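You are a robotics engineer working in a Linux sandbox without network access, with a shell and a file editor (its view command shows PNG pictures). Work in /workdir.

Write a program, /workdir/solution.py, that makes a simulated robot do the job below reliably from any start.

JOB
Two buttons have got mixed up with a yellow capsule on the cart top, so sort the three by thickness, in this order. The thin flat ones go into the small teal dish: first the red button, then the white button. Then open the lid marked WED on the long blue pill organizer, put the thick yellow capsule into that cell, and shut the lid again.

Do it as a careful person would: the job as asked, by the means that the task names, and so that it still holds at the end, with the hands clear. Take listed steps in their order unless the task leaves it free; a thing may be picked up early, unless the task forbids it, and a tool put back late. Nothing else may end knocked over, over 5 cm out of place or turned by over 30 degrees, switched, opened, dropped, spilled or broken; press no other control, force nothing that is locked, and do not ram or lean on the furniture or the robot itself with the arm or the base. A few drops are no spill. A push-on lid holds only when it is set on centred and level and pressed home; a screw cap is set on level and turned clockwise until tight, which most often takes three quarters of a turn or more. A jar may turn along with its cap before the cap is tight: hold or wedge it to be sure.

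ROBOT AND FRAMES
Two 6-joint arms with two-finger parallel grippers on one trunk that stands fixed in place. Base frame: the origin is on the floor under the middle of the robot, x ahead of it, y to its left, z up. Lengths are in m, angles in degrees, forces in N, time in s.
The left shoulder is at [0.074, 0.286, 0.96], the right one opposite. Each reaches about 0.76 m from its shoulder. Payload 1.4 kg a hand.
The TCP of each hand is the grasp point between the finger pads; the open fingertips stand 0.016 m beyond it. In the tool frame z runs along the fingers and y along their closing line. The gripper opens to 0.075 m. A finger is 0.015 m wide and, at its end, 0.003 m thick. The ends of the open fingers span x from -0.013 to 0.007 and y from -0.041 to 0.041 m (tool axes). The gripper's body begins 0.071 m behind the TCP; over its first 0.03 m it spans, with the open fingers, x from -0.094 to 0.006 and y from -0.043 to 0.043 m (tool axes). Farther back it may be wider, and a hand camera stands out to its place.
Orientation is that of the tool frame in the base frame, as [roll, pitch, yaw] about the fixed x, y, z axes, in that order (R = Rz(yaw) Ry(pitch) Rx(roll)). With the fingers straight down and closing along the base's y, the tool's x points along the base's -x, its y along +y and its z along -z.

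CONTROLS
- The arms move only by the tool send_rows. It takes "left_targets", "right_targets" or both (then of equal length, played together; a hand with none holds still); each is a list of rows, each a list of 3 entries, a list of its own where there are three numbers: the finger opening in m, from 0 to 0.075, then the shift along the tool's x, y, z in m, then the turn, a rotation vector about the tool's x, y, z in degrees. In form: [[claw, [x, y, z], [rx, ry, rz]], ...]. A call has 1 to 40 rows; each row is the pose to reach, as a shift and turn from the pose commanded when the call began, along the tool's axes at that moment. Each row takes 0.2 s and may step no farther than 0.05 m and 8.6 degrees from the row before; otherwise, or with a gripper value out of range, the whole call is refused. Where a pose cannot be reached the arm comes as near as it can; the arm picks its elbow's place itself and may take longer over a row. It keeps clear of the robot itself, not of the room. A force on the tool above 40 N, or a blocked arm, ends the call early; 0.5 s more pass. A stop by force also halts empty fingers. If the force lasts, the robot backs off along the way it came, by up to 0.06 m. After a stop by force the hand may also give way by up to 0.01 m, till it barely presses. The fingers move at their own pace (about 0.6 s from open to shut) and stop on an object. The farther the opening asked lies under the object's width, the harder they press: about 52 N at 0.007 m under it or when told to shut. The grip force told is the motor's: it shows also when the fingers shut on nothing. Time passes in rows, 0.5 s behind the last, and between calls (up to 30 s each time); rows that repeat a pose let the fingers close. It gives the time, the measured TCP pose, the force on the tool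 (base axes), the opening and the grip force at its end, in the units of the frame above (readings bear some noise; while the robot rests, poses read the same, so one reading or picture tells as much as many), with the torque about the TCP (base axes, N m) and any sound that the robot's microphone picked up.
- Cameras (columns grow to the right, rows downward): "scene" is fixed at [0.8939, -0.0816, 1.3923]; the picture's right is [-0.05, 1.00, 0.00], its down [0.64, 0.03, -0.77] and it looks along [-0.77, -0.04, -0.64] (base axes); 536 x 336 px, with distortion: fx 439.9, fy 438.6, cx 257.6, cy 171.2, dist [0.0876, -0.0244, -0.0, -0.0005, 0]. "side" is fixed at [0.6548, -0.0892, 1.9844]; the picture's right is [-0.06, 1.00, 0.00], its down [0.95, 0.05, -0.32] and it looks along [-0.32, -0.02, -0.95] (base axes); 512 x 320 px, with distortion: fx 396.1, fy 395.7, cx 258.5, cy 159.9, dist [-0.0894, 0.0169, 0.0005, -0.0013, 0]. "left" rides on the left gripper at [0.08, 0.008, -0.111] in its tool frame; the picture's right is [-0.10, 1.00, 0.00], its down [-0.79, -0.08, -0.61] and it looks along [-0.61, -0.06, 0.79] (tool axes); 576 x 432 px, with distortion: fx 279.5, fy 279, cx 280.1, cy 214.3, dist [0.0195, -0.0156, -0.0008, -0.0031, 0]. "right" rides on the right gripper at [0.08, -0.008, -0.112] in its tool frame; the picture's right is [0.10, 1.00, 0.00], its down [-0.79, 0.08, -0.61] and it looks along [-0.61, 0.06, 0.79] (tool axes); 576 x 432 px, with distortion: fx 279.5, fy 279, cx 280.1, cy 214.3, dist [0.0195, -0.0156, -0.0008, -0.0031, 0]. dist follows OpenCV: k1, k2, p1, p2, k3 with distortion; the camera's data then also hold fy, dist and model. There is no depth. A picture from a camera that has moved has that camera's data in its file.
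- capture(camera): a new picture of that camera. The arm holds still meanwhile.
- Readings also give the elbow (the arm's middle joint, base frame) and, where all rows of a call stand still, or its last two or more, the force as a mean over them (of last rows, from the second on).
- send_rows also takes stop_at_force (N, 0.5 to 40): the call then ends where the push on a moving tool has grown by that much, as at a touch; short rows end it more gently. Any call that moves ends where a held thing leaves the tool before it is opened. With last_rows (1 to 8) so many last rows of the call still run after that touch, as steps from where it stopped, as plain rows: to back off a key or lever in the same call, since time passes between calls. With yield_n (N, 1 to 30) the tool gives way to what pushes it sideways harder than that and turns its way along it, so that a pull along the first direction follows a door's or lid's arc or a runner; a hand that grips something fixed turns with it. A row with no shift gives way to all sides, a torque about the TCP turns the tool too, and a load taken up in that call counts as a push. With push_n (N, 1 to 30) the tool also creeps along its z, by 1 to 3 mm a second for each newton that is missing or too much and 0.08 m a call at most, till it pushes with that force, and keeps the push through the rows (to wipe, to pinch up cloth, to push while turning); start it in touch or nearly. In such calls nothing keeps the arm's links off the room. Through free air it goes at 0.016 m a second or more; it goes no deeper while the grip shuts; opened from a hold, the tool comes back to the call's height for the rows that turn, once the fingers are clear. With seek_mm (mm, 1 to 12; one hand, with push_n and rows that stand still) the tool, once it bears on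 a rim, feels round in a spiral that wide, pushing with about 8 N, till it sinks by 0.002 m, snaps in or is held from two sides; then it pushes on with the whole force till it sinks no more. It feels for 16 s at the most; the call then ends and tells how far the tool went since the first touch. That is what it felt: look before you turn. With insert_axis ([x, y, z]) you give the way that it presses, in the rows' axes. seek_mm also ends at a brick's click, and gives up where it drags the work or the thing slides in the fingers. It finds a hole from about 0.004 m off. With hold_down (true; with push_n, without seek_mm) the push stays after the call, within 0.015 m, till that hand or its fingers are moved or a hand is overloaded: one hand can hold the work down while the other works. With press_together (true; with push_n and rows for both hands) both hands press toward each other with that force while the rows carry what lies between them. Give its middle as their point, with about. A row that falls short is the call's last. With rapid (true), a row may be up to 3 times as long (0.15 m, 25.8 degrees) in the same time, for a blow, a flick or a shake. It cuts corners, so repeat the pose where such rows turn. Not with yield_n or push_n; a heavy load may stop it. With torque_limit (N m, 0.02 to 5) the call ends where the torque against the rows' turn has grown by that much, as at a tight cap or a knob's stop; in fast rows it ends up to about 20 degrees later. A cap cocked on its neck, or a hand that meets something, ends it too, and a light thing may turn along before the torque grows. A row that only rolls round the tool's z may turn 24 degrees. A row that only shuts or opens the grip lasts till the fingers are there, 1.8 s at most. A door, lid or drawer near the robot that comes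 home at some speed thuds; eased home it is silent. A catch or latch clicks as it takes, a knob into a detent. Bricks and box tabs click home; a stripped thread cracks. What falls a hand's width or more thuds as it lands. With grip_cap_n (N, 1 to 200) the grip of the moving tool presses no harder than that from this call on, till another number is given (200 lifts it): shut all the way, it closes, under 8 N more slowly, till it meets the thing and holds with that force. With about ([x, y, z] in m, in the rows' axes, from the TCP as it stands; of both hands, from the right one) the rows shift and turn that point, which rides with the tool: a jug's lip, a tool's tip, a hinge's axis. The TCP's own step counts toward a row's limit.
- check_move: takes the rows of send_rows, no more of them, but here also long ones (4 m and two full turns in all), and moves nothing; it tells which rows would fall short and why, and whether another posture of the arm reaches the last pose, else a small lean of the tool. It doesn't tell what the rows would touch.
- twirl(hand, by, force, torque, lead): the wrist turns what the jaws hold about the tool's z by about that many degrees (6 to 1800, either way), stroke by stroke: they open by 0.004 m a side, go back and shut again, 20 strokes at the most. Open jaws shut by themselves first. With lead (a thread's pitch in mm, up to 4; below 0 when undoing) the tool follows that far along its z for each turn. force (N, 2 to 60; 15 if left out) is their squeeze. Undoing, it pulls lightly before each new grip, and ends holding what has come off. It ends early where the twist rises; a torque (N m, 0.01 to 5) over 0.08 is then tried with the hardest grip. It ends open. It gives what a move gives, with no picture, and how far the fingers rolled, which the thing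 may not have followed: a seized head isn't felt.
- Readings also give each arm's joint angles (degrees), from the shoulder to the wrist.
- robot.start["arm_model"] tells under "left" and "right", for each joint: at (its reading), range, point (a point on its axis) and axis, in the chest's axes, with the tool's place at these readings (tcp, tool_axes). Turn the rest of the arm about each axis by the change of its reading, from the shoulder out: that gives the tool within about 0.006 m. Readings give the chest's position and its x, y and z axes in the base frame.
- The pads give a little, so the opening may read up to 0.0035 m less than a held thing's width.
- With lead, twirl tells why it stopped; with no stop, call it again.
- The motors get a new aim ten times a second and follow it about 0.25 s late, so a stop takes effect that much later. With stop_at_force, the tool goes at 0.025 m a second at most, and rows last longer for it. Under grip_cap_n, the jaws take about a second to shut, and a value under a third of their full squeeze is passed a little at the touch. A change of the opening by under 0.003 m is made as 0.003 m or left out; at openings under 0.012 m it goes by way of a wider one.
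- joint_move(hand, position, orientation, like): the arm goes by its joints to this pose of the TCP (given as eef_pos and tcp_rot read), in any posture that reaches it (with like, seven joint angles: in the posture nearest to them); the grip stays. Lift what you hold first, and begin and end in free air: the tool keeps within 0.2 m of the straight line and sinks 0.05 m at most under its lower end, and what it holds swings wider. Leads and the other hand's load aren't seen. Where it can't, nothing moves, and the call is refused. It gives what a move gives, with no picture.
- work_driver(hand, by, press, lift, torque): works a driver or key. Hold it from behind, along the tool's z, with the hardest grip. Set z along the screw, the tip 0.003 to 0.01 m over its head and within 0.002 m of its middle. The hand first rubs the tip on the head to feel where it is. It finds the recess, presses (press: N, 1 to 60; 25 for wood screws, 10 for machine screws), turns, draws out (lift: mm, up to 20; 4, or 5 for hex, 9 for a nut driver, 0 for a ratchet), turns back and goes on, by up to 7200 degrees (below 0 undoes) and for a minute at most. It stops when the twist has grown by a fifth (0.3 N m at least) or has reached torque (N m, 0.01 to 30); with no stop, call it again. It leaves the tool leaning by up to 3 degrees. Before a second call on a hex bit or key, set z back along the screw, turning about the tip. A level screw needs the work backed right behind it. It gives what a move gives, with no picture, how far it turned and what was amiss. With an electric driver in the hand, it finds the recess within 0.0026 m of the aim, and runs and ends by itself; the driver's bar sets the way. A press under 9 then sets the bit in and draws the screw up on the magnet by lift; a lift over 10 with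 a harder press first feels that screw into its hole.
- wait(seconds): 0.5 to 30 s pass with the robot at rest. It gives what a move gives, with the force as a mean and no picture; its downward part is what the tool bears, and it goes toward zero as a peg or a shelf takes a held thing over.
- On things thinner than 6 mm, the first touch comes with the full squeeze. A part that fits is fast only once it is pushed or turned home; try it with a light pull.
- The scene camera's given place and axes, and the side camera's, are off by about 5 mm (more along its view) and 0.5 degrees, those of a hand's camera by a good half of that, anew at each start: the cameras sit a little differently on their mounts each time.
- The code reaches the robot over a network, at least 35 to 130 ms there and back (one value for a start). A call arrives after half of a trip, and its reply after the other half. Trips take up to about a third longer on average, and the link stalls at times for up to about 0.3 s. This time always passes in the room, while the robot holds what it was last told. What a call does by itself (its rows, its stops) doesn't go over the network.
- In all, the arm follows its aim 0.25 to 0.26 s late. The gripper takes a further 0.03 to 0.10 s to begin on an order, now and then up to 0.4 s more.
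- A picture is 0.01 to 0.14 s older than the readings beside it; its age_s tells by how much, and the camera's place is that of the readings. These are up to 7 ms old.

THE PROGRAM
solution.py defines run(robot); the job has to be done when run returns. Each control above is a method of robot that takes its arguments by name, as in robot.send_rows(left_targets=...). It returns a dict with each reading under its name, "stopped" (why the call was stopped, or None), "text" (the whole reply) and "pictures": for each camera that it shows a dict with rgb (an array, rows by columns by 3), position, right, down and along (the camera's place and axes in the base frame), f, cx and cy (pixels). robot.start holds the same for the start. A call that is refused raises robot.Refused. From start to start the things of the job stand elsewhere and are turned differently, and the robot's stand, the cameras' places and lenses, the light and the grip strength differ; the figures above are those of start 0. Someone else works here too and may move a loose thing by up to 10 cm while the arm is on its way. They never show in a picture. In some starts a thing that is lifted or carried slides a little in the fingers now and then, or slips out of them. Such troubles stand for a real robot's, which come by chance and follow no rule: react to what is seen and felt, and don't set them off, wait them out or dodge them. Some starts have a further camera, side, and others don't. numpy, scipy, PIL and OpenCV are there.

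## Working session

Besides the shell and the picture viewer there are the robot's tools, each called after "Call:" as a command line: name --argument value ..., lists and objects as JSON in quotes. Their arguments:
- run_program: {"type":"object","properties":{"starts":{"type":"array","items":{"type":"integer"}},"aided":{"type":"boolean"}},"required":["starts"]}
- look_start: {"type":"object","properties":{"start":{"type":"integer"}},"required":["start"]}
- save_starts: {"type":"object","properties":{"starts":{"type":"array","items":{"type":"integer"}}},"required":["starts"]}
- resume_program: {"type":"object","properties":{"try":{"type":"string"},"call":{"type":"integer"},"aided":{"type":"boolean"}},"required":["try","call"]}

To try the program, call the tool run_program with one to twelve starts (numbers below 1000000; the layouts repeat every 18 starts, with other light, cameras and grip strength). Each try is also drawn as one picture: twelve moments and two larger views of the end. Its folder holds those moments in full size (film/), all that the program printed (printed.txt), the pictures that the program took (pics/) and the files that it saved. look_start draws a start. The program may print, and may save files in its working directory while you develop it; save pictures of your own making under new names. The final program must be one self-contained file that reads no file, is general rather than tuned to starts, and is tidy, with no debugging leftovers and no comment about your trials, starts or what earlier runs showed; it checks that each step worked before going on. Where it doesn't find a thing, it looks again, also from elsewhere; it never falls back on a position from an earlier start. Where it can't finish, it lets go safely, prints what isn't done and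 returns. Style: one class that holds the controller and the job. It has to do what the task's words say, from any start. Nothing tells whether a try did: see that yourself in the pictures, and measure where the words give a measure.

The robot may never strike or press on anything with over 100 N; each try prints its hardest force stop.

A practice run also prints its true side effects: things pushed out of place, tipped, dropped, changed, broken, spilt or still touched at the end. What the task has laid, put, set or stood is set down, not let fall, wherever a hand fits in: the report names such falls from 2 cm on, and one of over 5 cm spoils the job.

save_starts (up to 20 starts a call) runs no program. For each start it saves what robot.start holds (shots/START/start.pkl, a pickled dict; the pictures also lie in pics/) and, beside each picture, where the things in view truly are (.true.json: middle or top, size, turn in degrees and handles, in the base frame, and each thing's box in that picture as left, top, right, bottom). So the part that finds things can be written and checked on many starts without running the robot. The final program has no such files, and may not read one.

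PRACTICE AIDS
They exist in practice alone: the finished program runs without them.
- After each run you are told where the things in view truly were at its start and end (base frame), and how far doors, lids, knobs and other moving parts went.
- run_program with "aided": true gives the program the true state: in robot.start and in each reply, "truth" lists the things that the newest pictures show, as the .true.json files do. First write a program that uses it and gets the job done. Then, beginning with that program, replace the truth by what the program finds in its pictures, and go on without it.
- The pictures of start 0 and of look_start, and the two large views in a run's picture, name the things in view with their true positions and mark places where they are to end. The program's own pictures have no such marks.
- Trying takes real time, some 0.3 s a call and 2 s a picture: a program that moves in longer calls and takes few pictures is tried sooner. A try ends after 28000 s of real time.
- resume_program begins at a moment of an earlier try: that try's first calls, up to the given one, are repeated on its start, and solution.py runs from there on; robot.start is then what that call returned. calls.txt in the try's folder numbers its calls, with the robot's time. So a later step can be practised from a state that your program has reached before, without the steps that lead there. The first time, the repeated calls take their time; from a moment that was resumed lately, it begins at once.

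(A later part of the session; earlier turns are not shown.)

```bash
cd /workdir; cat > tools_sum.py <<'E'
import json,glob,pickle,numpy as np
for s in range(18):
    d=pickle.load(open(f'shots/{s}/start.pkl','rb'))
    T={}
    for f in glob.glob(f'shots/{s}/pics/*.true.json'):
        for t in json.load(open(f))['things']:
            T[(t['name'],tuple(t.get('centre',t.get('top'))))]=t
    print('== start',s,'cams',list(d['pictures']),'L',d['left_eef_pos'],d['left_tcp_rot'],'R',d['right_eef_pos'],d['right_tcp_rot'],'chest',d['chest position'], 'scene', d['pictures']['scene']['position'])
    for (n,c),t in sorted(T.items()):
        if 'day' in n and 'wednes' not in n: continue
        print('   ',n,c,t.get('size'),t.get('yaw'),t.get('tilt'),t.get('foot_top_z',''),t.get('handles',''),t.get('pivot',''),t.get('axis',''))
E
python3 tools_sum.py
```

```text
== start 0 cams ['scene', 'right', 'left', 'side'] L [0.2687, 0.048, 1.0161] [-179.9, 0.2, 179.8] R [0.3219, -0.2285, 1.0158] [179.6, 0.3, 180.0] chest [-0.0001, 0.0002, 0.96] scene [ 0.8939 -0.0816  1.3923]
    cart leaf bracket (0.339, 0.334, 0.733) None None None  [[0.339, 0.19, 0.755]] [0.339, 0.45, 0.72] [0.0, 0.0, -1.0]
    coat button (0.356, -0.119, 0.802) [0.025, 0.025, 0.004] -9.0 0 [0.8, 0.804]   
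    coat button (0.379, -0.207, 0.802) [0.025, 0.025, 0.004] 74.0 0 [0.8, 0.804]   
    fish oil capsule (0.38, 0.039, 0.805) [0.024, 0.01, 0.01] 160.0 35 [0.797, 0.812]   
    lid (0.75, -0.237, 1.01) [0.032, 0.032, 0.013] 90.0 0 [1.003, 1.016]   
    microwave timer (0.383, 0.32, 0.93) None None None  [[0.374, 0.32, 0.93]] [0.392, 0.32, 0.93] [1.0, 0.0, 0.0]
    morning pill organizer (0.47, -0.027, 0.812) [0.252, 0.052, 0.024] -90.0 0 [0.8, 0.824]   
    morning pill organizer wednesday cell (0.47, -0.027, 0.804) [0.028, 0.04] -90.0 None    
    morning pill organizer wednesday lid (0.465, -0.027, 0.826) None None None  [[0.438, -0.027, 0.826]] [0.496, -0.027, 0.826] [0.0, 1.0, 0.0]
    pill dish (0.47, -0.217, 0.81) [0.1, 0.098, 0.021] 0.0 0 [0.8, 0.821]   
== start 1 cams ['scene', 'right', 'left', 'side'] L [0.2844, 0.1769, 1.0149] [179.8, 0.3, 180.0] R [0.2556, -0.0937, 1.0154] [-179.5, -0.2, -179.8] chest [-0.0001, 0.0001, 0.9598] scene [ 0.8061 -0.1909  1.5456]
    cart leaf bracket (0.339, 0.384, 0.733) None None None  [[0.339, 0.24, 0.755]] [0.339, 0.5, 0.72] [0.0, 0.0, -1.0]
    coat button (0.356, -0.113, 0.802) [0.025, 0.025, 0.004] -94.0 0 [0.8, 0.804]   
    coat button (0.393, 0.035, 0.802) [0.025, 0.025, 0.004] 26.0 0 [0.8, 0.804]   
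    fish oil capsule (0.385, 0.109, 0.805) [0.024, 0.01, 0.01] -159.0 35 [0.797, 0.812]   
    microwave power dial (0.383, 0.37, 1.04) None None None  [[0.374, 0.37, 1.04]] [0.392, 0.37, 1.04] [1.0, 0.0, 0.0]
    microwave timer (0.383, 0.37, 0.93) None None None  [[0.374, 0.37, 0.93]] [0.392, 0.37, 0.93] [1.0, 0.0, 0.0]
    morning pill organizer (0.47, 0.106, 0.812) [0.252, 0.052, 0.024] -90.0 0 [0.8, 0.824]   
    morning pill organizer wednesday cell (0.47, 0.106, 0.804) [0.028, 0.04] -90.0 None    
    morning pill organizer wednesday lid (0.465, 0.106, 0.826) None None None  [[0.438, 0.106, 0.826]] [0.496, 0.106, 0.826] [0.0, 1.0, 0.0]
    pill dish (0.548, -0.111, 0.81) [0.1, 0.098, 0.021] 45.0 0 [0.8, 0.821]   
== start 2 cams ['scene', 'right', 'left', 'side'] L [0.3046, 0.1367, 1.0161] [-179.7, 0.1, -180.0] R [0.2933, -0.1547, 1.0149] [-179.9, -0.8, -179.9] chest [-0.0, 0.0001, 0.9599] scene [ 0.9081 -0.4745  1.8144]
    cart leaf bracket (0.339, 0.334, 0.733) None None None  [[0.339, 0.19, 0.755]] [0.339, 0.45, 0.72] [0.0, 0.0, -1.0]
    coat button (0.358, 0.008, 0.802) [0.025, 0.025, 0.004] 146.0 0 [0.8, 0.804]   
    coat button (0.396, -0.026, 0.802) [0.025, 0.025, 0.004] -31.0 0 [0.8, 0.804]   
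    fish oil capsule (0.412, 0.038, 0.805) [0.024, 0.01, 0.01] -66.0 35 [0.797, 0.812]   
    microwave power dial (0.383, 0.32, 1.04) None None None  [[0.374, 0.32, 1.04]] [0.392, 0.32, 1.04] [1.0, 0.0, 0.0]
    microwave timer (0.383, 0.32, 0.93) None None None  [[0.374, 0.32, 0.93]] [0.392, 0.32, 0.93] [1.0, 0.0, 0.0]
    morning pill organizer (0.47, 0.059, 0.812) [0.252, 0.052, 0.024] -90.0 0 [0.8, 0.824]   
    morning pill organizer wednesday cell (0.47, 0.059, 0.804) [0.028, 0.04] -90.0 None    
    morning pill organizer wednesday lid (0.465, 0.059, 0.826) None None None  [[0.438, 0.059, 0.826]] [0.496, 0.059, 0.826] [0.0, 1.0, 0.0]
    pill dish (0.53, -0.174, 0.81) [0.1, 0.098, 0.021] -15.0 0 [0.8, 0.821]   
== start 3 cams ['scene', 'right', 'left', 'side'] L [0.2499, 0.1073, 1.0151] [-179.7, -0.3, 179.8] R [0.2527, -0.1017, 1.0155] [179.5, 0.0, -179.9] chest [-0.0, -0.0001, 0.9599] scene [ 0.9301 -0.1981  1.4095]
    cart leaf bracket (0.339, 0.334, 0.733) None None None  [[0.339, 0.19, 0.755]] [0.339, 0.45, 0.72] [0.0, 0.0, -1.0]
    coat button (0.39, -0.109, 0.802) [0.025, 0.025, 0.004] 119.0 0 [0.8, 0.804]   
    coat button (0.396, -0.053, 0.802) [0.025, 0.025, 0.004] 56.0 0 [0.8, 0.804]   
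    fish oil capsule (0.437, 0.009, 0.805) [0.024, 0.01, 0.01] 26.0 35 [0.797, 0.812]   
    microwave timer (0.383, 0.32, 0.93) None None None  [[0.374, 0.32, 0.93]] [0.392, 0.32, 0.93] [1.0, 0.0, 0.0]
    morning pill organizer (0.5, 0.02, 0.812) [0.252, 0.052, 0.024] -90.0 0 [0.8, 0.824]   
    morning pill organizer wednesday cell (0.5, 0.02, 0.804) [0.028, 0.04] -90.0 None    
    morning pill organizer wednesday lid (0.495, 0.02, 0.826) None None None  [[0.468, 0.02, 0.826]] [0.526, 0.02, 0.826] [0.0, 1.0, 0.0]
    pill dish (0.516, -0.195, 0.81) [0.1, 0.098, 0.021] 124.0 0 [0.8, 0.821]   
== start 4 cams ['scene', 'right', 'left', 'side'] L [0.2873, 0.1725, 1.0153] [179.8, 0.3, 179.9] R [0.2639, -0.0659, 1.0155] [179.6, -0.1, -179.9] chest [-0.0001, -0.0001, 0.96] scene [ 1.0347 -0.0705  1.8126]
    cart leaf bracket (0.339, 0.384, 0.733) None None None  [[0.339, 0.24, 0.755]] [0.339, 0.5, 0.72] [0.0, 0.0, -1.0]
    coat button (0.371, -0.108, 0.802) [0.025, 0.025, 0.004] 115.0 0 [0.8, 0.804]   
    coat button (0.382, 0.037, 0.802) [0.025, 0.025, 0.004] 128.0 0 [0.8, 0.804]   
    fish oil capsule (0.391, 0.086, 0.805) [0.024, 0.01, 0.01] 164.0 35 [0.797, 0.812]   
    microwave power dial (0.383, 0.37, 1.04) None None None  [[0.374, 0.37, 1.04]] [0.392, 0.37, 1.04] [1.0, 0.0, 0.0]
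    microwave timer (0.383, 0.37, 0.93) None None None  [[0.374, 0.37, 0.93]] [0.392, 0.37, 0.93] [1.0, 0.0, 0.0]
    morning pill organizer (0.47, 0.117, 0.812) [0.252, 0.052, 0.024] -90.0 0 [0.8, 0.824]   
    morning pill organizer wednesday cell (0.47, 0.117, 0.804) [0.028, 0.04] -90.0 None    
    morning pill organizer wednesday lid (0.465, 0.117, 0.826) None None None  [[0.438, 0.117, 0.826]] [0.496, 0.117, 0.826] [0.0, 1.0, 0.0]
    pill dish (0.52, -0.092, 0.81) [0.1, 0.098, 0.021] 125.0 0 [0.8, 0.821]   
== start 5 cams ['scene', 'right', 'left', 'side'] L [0.3017, 0.1429, 1.0155] [-179.9, 0.3, 179.5] R [0.2626, -0.0777, 1.0151] [-179.9, 0.4, -179.9] chest [0.0001, -0.0001, 0.9601] scene [ 0.8984 -0.2434  1.4016]
    cart leaf bracket (0.339, 0.334, 0.733) None None None  [[0.339, 0.19, 0.755]] [0.339, 0.45, 0.72] [0.0, 0.0, -1.0]
    coat button (0.37, -0.028, 0.802) [0.025, 0.025, 0.004] 84.0 0 [0.8, 0.804]   
    coat button (0.387, 0.073, 0.802) [0.025, 0.025, 0.004] 9.0 0 [0.8, 0.804]   
    fish oil capsule (0.364, 0.133, 0.805) [0.024, 0.01, 0.01] 146.0 35 [0.797, 0.812]   
    microwave power dial (0.383, 0.32, 1.04) None None None  [[0.374, 0.32, 1.04]] [0.392, 0.32, 1.04] [1.0, 0.0, 0.0]
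    microwave timer (0.383, 0.32, 0.93) None None None  [[0.374, 0.32, 0.93]] [0.392, 0.32, 0.93] [1.0, 0.0, 0.0]
    morning pill organizer (0.47, 0.1, 0.812) [0.252, 0.052, 0.024] -90.0 0 [0.8, 0.824]   
    morning pill organizer wednesday cell (0.47, 0.1, 0.804) [0.028, 0.04] -90.0 None    
    morning pill organizer wednesday lid (0.465, 0.1, 0.826) None None None  [[0.438, 0.1, 0.826]] [0.496, 0.1, 0.826] [0.0, 1.0, 0.0]
    pill dish (0.442, -0.182, 0.81) [0.1, 0.098, 0.021] 144.0 0 [0.8, 0.821]   
== start 6 cams ['scene', 'right', 'left', 'side'] L [0.2801, 0.2788, 1.0146] [179.8, -0.1, -180.0] R [0.3939, -0.3024, 0.8843] [-179.7, -0.7, 180.0] chest [-0.0001, -0.0, 0.9601] scene [ 0.7776 -0.138   1.6236]
    cart leaf bracket (0.339, 0.434, 0.733) None None None  [[0.339, 0.29, 0.755]] [0.339, 0.55, 0.72] [0.0, 0.0, -1.0]
    coat button (0.412, 0.085, 0.802) [0.025, 0.025, 0.004] -154.0 0 [0.8, 0.804]   
    coat button (0.419, 0.125, 0.802) [0.025, 0.025, 0.004] 87.0 0 [0.8, 0.804]   
    fish oil capsule (0.375, 0.273, 0.805) [0.024, 0.01, 0.01] -150.0 35 [0.797, 0.812]   
    microwave power dial (0.383, 0.42, 1.04) None None None  [[0.374, 0.42, 1.04]] [0.392, 0.42, 1.04] [1.0, 0.0, 0.0]
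    microwave timer (0.383, 0.42, 0.93) None None None  [[0.374, 0.42, 0.93]] [0.392, 0.42, 0.93] [1.0, 0.0, 0.0]
    morning pill organizer (0.47, 0.197, 0.812) [0.252, 0.052, 0.024] -90.0 0 [0.8, 0.824]   
    morning pill organizer wednesday cell (0.47, 0.197, 0.804) [0.028, 0.04] -90.0 None    
    morning pill organizer wednesday lid (0.465, 0.197, 0.826) None None None  [[0.438, 0.197, 0.826]] [0.496, 0.197, 0.826] [0.0, 1.0, 0.0]
    pill dish (0.422, -0.028, 0.81) [0.1, 0.098, 0.021] -53.0 0 [0.8, 0.821]   
== start 7 cams ['scene', 'right', 'left', 'side'] L [0.3007, 0.1472, 1.0157] [179.7, 0.4, 179.8] R [0.2544, -0.0941, 1.0151] [-179.8, -0.6, -179.8] chest [0.0, -0.0, 0.9599] scene [0.8222 0.0788 1.5251]
    cart leaf bracket (0.339, 0.384, 0.733) None None None  [[0.339, 0.24, 0.755]] [0.339, 0.5, 0.72] [0.0, 0.0, -1.0]
    coat button (0.376, 0.009, 0.802) [0.025, 0.025, 0.004] 1.0 0 [0.8, 0.804]   
    coat button (0.393, -0.073, 0.802) [0.025, 0.025, 0.004] -55.0 0 [0.8, 0.804]   
    fish oil capsule (0.386, 0.18, 0.805) [0.024, 0.01, 0.01] 166.0 35 [0.797, 0.812]   
    microwave power dial (0.383, 0.37, 1.04) None None None  [[0.374, 0.37, 1.04]] [0.392, 0.37, 1.04] [1.0, 0.0, 0.0]
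    microwave timer (0.383, 0.37, 0.93) None None None  [[0.374, 0.37, 0.93]] [0.392, 0.37, 0.93] [1.0, 0.0, 0.0]
    morning pill organizer (0.498, 0.07, 0.812) [0.252, 0.052, 0.024] -90.0 0 [0.8, 0.824]   
    morning pill organizer wednesday cell (0.498, 0.07, 0.804) [0.028, 0.04] -90.0 None    
    morning pill organizer wednesday lid (0.493, 0.07, 0.826) None None None  [[0.466, 0.07, 0.826]] [0.524, 0.07, 0.826] [0.0, 1.0, 0.0]
    pill dish (0.506, -0.164, 0.81) [0.1, 0.098, 0.021] 165.0 0 [0.8, 0.821]   
== start 8 cams ['scene', 'right', 'left', 'side'] L [0.2731, 0.1907, 1.0139] [-179.8, -0.4, -179.9] R [0.2696, -0.0333, 1.0149] [179.6, -0.1, -179.9] chest [0.0001, 0.0001, 0.96] scene [1.2829 0.1733 1.6127]
    cart leaf bracket (0.339, 0.384, 0.733) None None None  [[0.339, 0.24, 0.755]] [0.339, 0.5, 0.72] [0.0, 0.0, -1.0]
    coat button (0.385, 0.058, 0.802) [0.025, 0.025, 0.004] -109.0 0 [0.8, 0.804]   
    coat button (0.393, 0.104, 0.802) [0.025, 0.025, 0.004] -163.0 0 [0.8, 0.804]   
    fish oil capsule (0.389, 0.224, 0.805) [0.024, 0.01, 0.01] -31.0 35 [0.797, 0.812]   
    microwave power dial (0.383, 0.37, 1.04) None None None  [[0.374, 0.37, 1.04]] [0.392, 0.37, 1.04] [1.0, 0.0, 0.0]
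    microwave timer (0.383, 0.37, 0.93) None None None  [[0.374, 0.37, 0.93]] [0.392, 0.37, 0.93] [1.0, 0.0, 0.0]
    morning pill organizer (0.47, 0.113, 0.812) [0.252, 0.052, 0.024] -90.0 0 [0.8, 0.824]   
    morning pill organizer wednesday cell (0.47, 0.113, 0.804) [0.028, 0.04] -90.0 None    
    morning pill organizer wednesday lid (0.465, 0.113, 0.826) None None None  [[0.438, 0.113, 0.826]] [0.496, 0.113, 0.826] [0.0, 1.0, 0.0]
    pill dish (0.575, -0.138, 0.81) [0.1, 0.098, 0.021] -54.0 0 [0.8, 0.821]   
== start 9 cams ['scene', 'right', 'left', 'side'] L [0.2813, 0.1816, 1.015] [179.9, 0.3, -180.0] R [0.2657, -0.0537, 1.015] [-179.8, -0.5, -179.7] chest [-0.0, -0.0, 0.9601] scene [ 0.6028 -0.3045  1.5457]
    cart leaf bracket (0.339, 0.434, 0.733) None None None  [[0.339, 0.29, 0.755]] [0.339, 0.55, 0.72] [0.0, 0.0, -1.0]
    coat button (0.364, -0.086, 0.802) [0.025, 0.025, 0.004] -10.0 0 [0.8, 0.804]   
    coat button (0.369, 0.093, 0.802) [0.025, 0.025, 0.004] -37.0 0 [0.8, 0.804]   
    fish oil capsule (0.359, 0.178, 0.805) [0.024, 0.01, 0.01] -10.0 35 [0.797, 0.812]   
    lid (0.706, -0.09, 1.01) [0.032, 0.032, 0.013] 90.0 0 [1.003, 1.016]   
    microwave timer (0.383, 0.42, 0.93) None None None  [[0.374, 0.42, 0.93]] [0.392, 0.42, 0.93] [1.0, 0.0, 0.0]
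    morning pill organizer (0.426, 0.12, 0.812) [0.252, 0.052, 0.024] -90.0 0 [0.8, 0.824]   
    morning pill organizer wednesday cell (0.426, 0.12, 0.804) [0.028, 0.04] -90.0 None    
    morning pill organizer wednesday lid (0.421, 0.12, 0.826) None None None  [[0.394, 0.12, 0.826]] [0.452, 0.12, 0.826] [0.0, 1.0, 0.0]
    pill dish (0.458, -0.117, 0.81) [0.1, 0.098, 0.021] 81.0 0 [0.8, 0.821]   
== start 10 cams ['scene', 'right', 'left', 'side'] L [0.3059, 0.1339, 1.0153] [179.7, 0.1, 179.8] R [0.2535, -0.1035, 1.0155] [-179.9, 0.3, -180.0] chest [0.0, -0.0001, 0.9598] scene [ 0.8334 -0.3504  1.367 ]
    cart leaf bracket (0.339, 0.384, 0.733) None None None  [[0.339, 0.24, 0.755]] [0.339, 0.5, 0.72] [0.0, 0.0, -1.0]
    coat button (0.367, -0.038, 0.802) [0.025, 0.025, 0.004] -37.0 0 [0.8, 0.804]   
    coat button (0.492, 0.002, 0.802) [0.025, 0.025, 0.004] 95.0 0 [0.8, 0.804]   
    fish oil capsule (0.384, 0.165, 0.805) [0.024, 0.01, 0.01] 162.0 35 [0.797, 0.812]   
    microwave power dial (0.383, 0.37, 1.04) None None None  [[0.374, 0.37, 1.04]] [0.392, 0.37, 1.04] [1.0, 0.0, 0.0]
    microwave timer (0.383, 0.37, 0.93) None None None  [[0.374, 0.37, 0.93]] [0.392, 0.37, 0.93] [1.0, 0.0, 0.0]
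    morning pill organizer (0.44, 0.07, 0.812) [0.252, 0.052, 0.024] -90.0 0 [0.8, 0.824]   
    morning pill organizer wednesday cell (0.44, 0.07, 0.804) [0.028, 0.04] -90.0 None    
    morning pill organizer wednesday lid (0.435, 0.07, 0.826) None None None  [[0.408, 0.07, 0.826]] [0.466, 0.07, 0.826] [0.0, 1.0, 0.0]
    pill dish (0.447, -0.148, 0.81) [0.1, 0.098, 0.021] 38.0 0 [0.8, 0.821]   
== start 11 cams ['scene', 'right', 'left', 'side'] L [0.3009, 0.1462, 1.0153] [179.7, 0.2, 179.9] R [0.2534, -0.1022, 1.0152] [-179.9, 0.2, -179.8] chest [-0.0001, -0.0, 0.9601] scene [ 0.8851 -0.0174  1.3984]
    cart leaf bracket (0.339, 0.384, 0.733) None None None  [[0.339, 0.24, 0.755]] [0.339, 0.5, 0.72] [0.0, 0.0, -1.0]
    coat button (0.387, -0.053, 0.802) [0.025, 0.025, 0.004] -30.0 0 [0.8, 0.804]   
    coat button (0.39, 0.104, 0.802) [0.025, 0.025, 0.004] 83.0 0 [0.8, 0.804]   
    fish oil capsule (0.354, 0.134, 0.805) [0.024, 0.01, 0.01] 91.0 35 [0.797, 0.812]   
    microwave timer (0.383, 0.37, 0.93) None None None  [[0.374, 0.37, 0.93]] [0.392, 0.37, 0.93] [1.0, 0.0, 0.0]
    morning pill organizer (0.447, 0.07, 0.812) [0.252, 0.052, 0.024] -90.0 0 [0.8, 0.824]   
    morning pill organizer wednesday cell (0.447, 0.07, 0.804) [0.028, 0.04] -90.0 None    
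    morning pill organizer wednesday lid (0.442, 0.07, 0.826) None None None  [[0.415, 0.07, 0.826]] [0.473, 0.07, 0.826] [0.0, 1.0, 0.0]
    pill dish (0.405, -0.16, 0.81) [0.1, 0.098, 0.021] -120.0 0 [0.8, 0.821]   
    utensil carousel turntable (0.5, 0.518, 1.148) None None None   [0.5, 0.518, 1.135] [0.0, 0.0, 1.0]
== start 12 cams ['scene', 'right', 'left', 'side'] L [0.2834, 0.1781, 1.0152] [179.7, 0.3, 179.9] R [0.253, -0.1047, 1.0147] [-179.8, 0.3, -179.9] chest [-0.0002, -0.0001, 0.96] scene [ 0.793  -0.26    1.5176]
    cart leaf bracket (0.389, 0.384, 0.733) None None None  [[0.389, 0.24, 0.755]] [0.389, 0.5, 0.72] [0.0, 0.0, -1.0]
    coat button (0.406, -0.043, 0.802) [0.025, 0.025, 0.004] 170.0 0 [0.8, 0.804]   
    coat button (0.422, 0.063, 0.802) [0.025, 0.025, 0.004] 50.0 0 [0.8, 0.804]   
    fish oil capsule (0.409, 0.145, 0.805) [0.024, 0.01, 0.01] -62.0 35 [0.797, 0.812]   
    microwave power dial (0.433, 0.37, 1.04) None None None  [[0.424, 0.37, 1.04]] [0.442, 0.37, 1.04] [1.0, 0.0, 0.0]
    microwave timer (0.433, 0.37, 0.93) None None None  [[0.424, 0.37, 0.93]] [0.442, 0.37, 0.93] [1.0, 0.0, 0.0]
    morning pill organizer (0.478, 0.07, 0.812) [0.252, 0.052, 0.024] -90.0 0 [0.8, 0.824]   
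    morning pill organizer wednesday cell (0.478, 0.07, 0.804) [0.028, 0.04] -90.0 None    
    morning pill organizer wednesday lid (0.473, 0.07, 0.826) None None None  [[0.446, 0.07, 0.826]] [0.504, 0.07, 0.826] [0.0, 1.0, 0.0]
    pill dish (0.53, -0.143, 0.81) [0.1, 0.098, 0.021] -47.0 0 [0.8, 0.821]   
== start 13 cams ['scene', 'right', 'left', 'side'] L [0.3007, 0.1413, 1.0156] [-179.7, -0.1, 179.8] R [0.259, -0.0889, 1.0151] [-179.8, 0.4, -179.8] chest [-0.0, -0.0, 0.9599] scene [0.8124 0.0316 1.5464]
    cart leaf bracket (0.339, 0.434, 0.733) None None None  [[0.339, 0.29, 0.755]] [0.339, 0.55, 0.72] [0.0, 0.0, -1.0]
    coat button (0.367, -0.085, 0.802) [0.025, 0.025, 0.004] -178.0 0 [0.8, 0.804]   
    coat button (0.425, 0.043, 0.802) [0.025, 0.025, 0.004] -52.0 0 [0.8, 0.804]   
    fish oil capsule (0.397, 0.105, 0.805) [0.024, 0.01, 0.01] 53.0 35 [0.797, 0.812]   
    microwave power dial (0.383, 0.42, 1.04) None None None  [[0.374, 0.42, 1.04]] [0.392, 0.42, 1.04] [1.0, 0.0, 0.0]
    microwave timer (0.383, 0.42, 0.93) None None None  [[0.374, 0.42, 0.93]] [0.392, 0.42, 0.93] [1.0, 0.0, 0.0]
    morning pill organizer (0.502, 0.12, 0.812) [0.252, 0.052, 0.024] -90.0 0 [0.8, 0.824]   
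    morning pill organizer wednesday cell (0.502, 0.12, 0.804) [0.028, 0.04] -90.0 None    
    morning pill organizer wednesday lid (0.497, 0.12, 0.826) None None None  [[0.47, 0.12, 0.826]] [0.528, 0.12, 0.826] [0.0, 1.0, 0.0]
    pill dish (0.495, -0.109, 0.81) [0.1, 0.098, 0.021] 78.0 0 [0.8, 0.821]   
== start 14 cams ['scene', 'right', 'left', 'side'] L [0.2611, 0.0774, 1.0161] [-179.5, 0.2, 179.9] R [0.2792, -0.1818, 1.0155] [179.5, 0.0, 180.0] chest [0.0, 0.0, 0.9598] scene [ 0.8741 -0.2106  1.4093]
    cart leaf bracket (0.339, 0.334, 0.733) None None None  [[0.339, 0.19, 0.755]] [0.339, 0.45, 0.72] [0.0, 0.0, -1.0]
    coat button (0.37, -0.097, 0.802) [0.025, 0.025, 0.004] -134.0 0 [0.8, 0.804]   
    coat button (0.382, -0.186, 0.802) [0.025, 0.025, 0.004] 93.0 0 [0.8, 0.804]   
    fish oil capsule (0.38, -0.044, 0.805) [0.024, 0.01, 0.01] -148.0 35 [0.797, 0.812]   
    microwave timer (0.383, 0.32, 0.93) None None None  [[0.374, 0.32, 0.93]] [0.392, 0.32, 0.93] [1.0, 0.0, 0.0]
    morning pill organizer (0.47, -0.023, 0.812) [0.252, 0.052, 0.024] -90.0 0 [0.8, 0.824]   
    morning pill organizer wednesday cell (0.47, -0.023, 0.804) [0.028, 0.04] -90.0 None    
    morning pill organizer wednesday lid (0.465, -0.023, 0.826) None None None  [[0.438, -0.023, 0.826]] [0.496, -0.023, 0.826] [0.0, 1.0, 0.0]
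    pill dish (0.47, -0.213, 0.81) [0.1, 0.098, 0.021] 0.0 0 [0.8, 0.821]   
== start 15 cams ['scene', 'right', 'left', 'side'] L [0.2799, 0.1841, 1.0153] [179.9, 0.5, 179.9] R [0.2616, -0.08, 1.0156] [179.9, 0.3, -179.9] chest [-0.0, 0.0001, 0.9601] scene [ 1.0017 -0.276   1.7922]
    cart leaf bracket (0.389, 0.384, 0.733) None None None  [[0.389, 0.24, 0.755]] [0.389, 0.5, 0.72] [0.0, 0.0, -1.0]
    coat button (0.413, -0.108, 0.802) [0.025, 0.025, 0.004] -169.0 0 [0.8, 0.804]   
    coat button (0.416, 0.039, 0.802) [0.025, 0.025, 0.004] -47.0 0 [0.8, 0.804]   
    fish oil capsule (0.456, 0.081, 0.805) [0.024, 0.01, 0.01] -164.0 35 [0.797, 0.812]   
    microwave power dial (0.433, 0.37, 1.04) None None None  [[0.424, 0.37, 1.04]] [0.442, 0.37, 1.04] [1.0, 0.0, 0.0]
    microwave timer (0.433, 0.37, 0.93) None None None  [[0.424, 0.37, 0.93]] [0.442, 0.37, 0.93] [1.0, 0.0, 0.0]
    morning pill organizer (0.52, 0.103, 0.812) [0.252, 0.052, 0.024] -90.0 0 [0.8, 0.824]   
    morning pill organizer wednesday cell (0.52, 0.103, 0.804) [0.028, 0.04] -90.0 None    
    morning pill organizer wednesday lid (0.515, 0.103, 0.826) None None None  [[0.488, 0.103, 0.826]] [0.546, 0.103, 0.826] [0.0, 1.0, 0.0]
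    pill dish (0.503, -0.131, 0.81) [0.1, 0.098, 0.021] -8.0 0 [0.8, 0.821]   
== start 16 cams ['scene', 'right', 'left', 'side'] L [0.305, 0.1363, 1.0156] [179.9, 0.4, 179.8] R [0.3007, -0.1425, 1.0153] [179.6, -0.1, -179.8] chest [0.0, -0.0, 0.9599] scene [ 0.8757 -0.0588  1.5189]
    cart leaf bracket (0.389, 0.334, 0.733) None None None  [[0.389, 0.19, 0.755]] [0.389, 0.45, 0.72] [0.0, 0.0, -1.0]
    coat button (0.434, -0.13, 0.802) [0.025, 0.025, 0.004] -117.0 0 [0.8, 0.804]   
    coat button (0.458, 0.04, 0.802) [0.025, 0.025, 0.004] -12.0 0 [0.8, 0.804]   
    fish oil capsule (0.416, 0.123, 0.805) [0.024, 0.01, 0.01] 26.0 35 [0.797, 0.812]   
    microwave power dial (0.433, 0.32, 1.04) None None None  [[0.424, 0.32, 1.04]] [0.442, 0.32, 1.04] [1.0, 0.0, 0.0]
    microwave timer (0.433, 0.32, 0.93) None None None  [[0.424, 0.32, 0.93]] [0.442, 0.32, 0.93] [1.0, 0.0, 0.0]
    morning pill organizer (0.52, 0.075, 0.812) [0.252, 0.052, 0.024] -90.0 0 [0.8, 0.824]   
    morning pill organizer wednesday cell (0.52, 0.075, 0.804) [0.028, 0.04] -90.0 None    
    morning pill organizer wednesday lid (0.515, 0.075, 0.826) None None None  [[0.488, 0.075, 0.826]] [0.546, 0.075, 0.826] [0.0, 1.0, 0.0]
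    pill dish (0.533, -0.215, 0.81) [0.1, 0.098, 0.021] 16.0 0 [0.8, 0.821]   
== start 17 cams ['scene', 'right', 'left', 'side'] L [0.2616, 0.0809, 1.0153] [179.9, 0.4, 179.8] R [0.2509, -0.1089, 1.0152] [-180.0, 0.3, -179.8] chest [0.0, 0.0001, 0.96] scene [ 1.202  -0.5931  1.4956]
    cart leaf bracket (0.339, 0.334, 0.733) None None None  [[0.339, 0.19, 0.755]] [0.339, 0.45, 0.72] [0.0, 0.0, -1.0]
    coat button (0.372, -0.065, 0.802) [0.025, 0.025, 0.004] 68.0 0 [0.8, 0.804]   
    coat button (0.39, 0.004, 0.802) [0.025, 0.025, 0.004] 67.0 0 [0.8, 0.804]   
    fish oil capsule (0.394, 0.097, 0.805) [0.024, 0.01, 0.01] 33.0 35 [0.797, 0.812]   
    microwave power dial (0.383, 0.32, 1.04) None None None  [[0.374, 0.32, 1.04]] [0.392, 0.32, 1.04] [1.0, 0.0, 0.0]
    microwave timer (0.383, 0.32, 0.93) None None None  [[0.374, 0.32, 0.93]] [0.392, 0.32, 0.93] [1.0, 0.0, 0.0]
    morning pill organizer (0.449, 0.02, 0.812) [0.252, 0.052, 0.024] -90.0 0 [0.8, 0.824]   
    morning pill organizer wednesday cell (0.449, 0.02, 0.804) [0.028, 0.04] -90.0 None    
    morning pill organizer wednesday lid (0.444, 0.02, 0.826) None None None  [[0.417, 0.02, 0.826]] [0.475, 0.02, 0.826] [0.0, 1.0, 0.0]
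    pill dish (0.568, -0.217, 0.81) [0.1, 0.098, 0.021] 80.0 0 [0.8, 0.821]   
```

```bash
cd /workdir; mkdir -p view; cat > mont.py <<'E'
import sys,pickle,numpy as np,cv2
def mont(ims,cols):
    h=max(i.shape[0] for i in ims);w=max(i.shape[1] for i in ims)
    rows=(len(ims)+cols-1)//cols
    M=np.zeros((rows*h,cols*w,3),np.uint8)
    for k,i in enumerate(ims):
        M[k//cols*h:k//cols*h+i.shape[0],k%cols*w:k%cols*w+i.shape[1]]=i
    return M
if __name__=='__main__':
  for cam in ['scene','right','left']:
    for part in range(2):
        ims=[]
        for s in range(part*9,part*9+9):
            d=pickle.load(open(f'shots/{s}/start.pkl','rb'))
            im=d['pictures'][cam]['rgb'][:,:,::-1].copy()
            cv2.putText(im,str(s),(5,25),0,0.9,(0,255,255),2)
            ims.append(im)
        cv2.imwrite(f'view/{cam}{part}.png',mont(ims,3))
E
python3 mont.py
```

```text
(no output)
```

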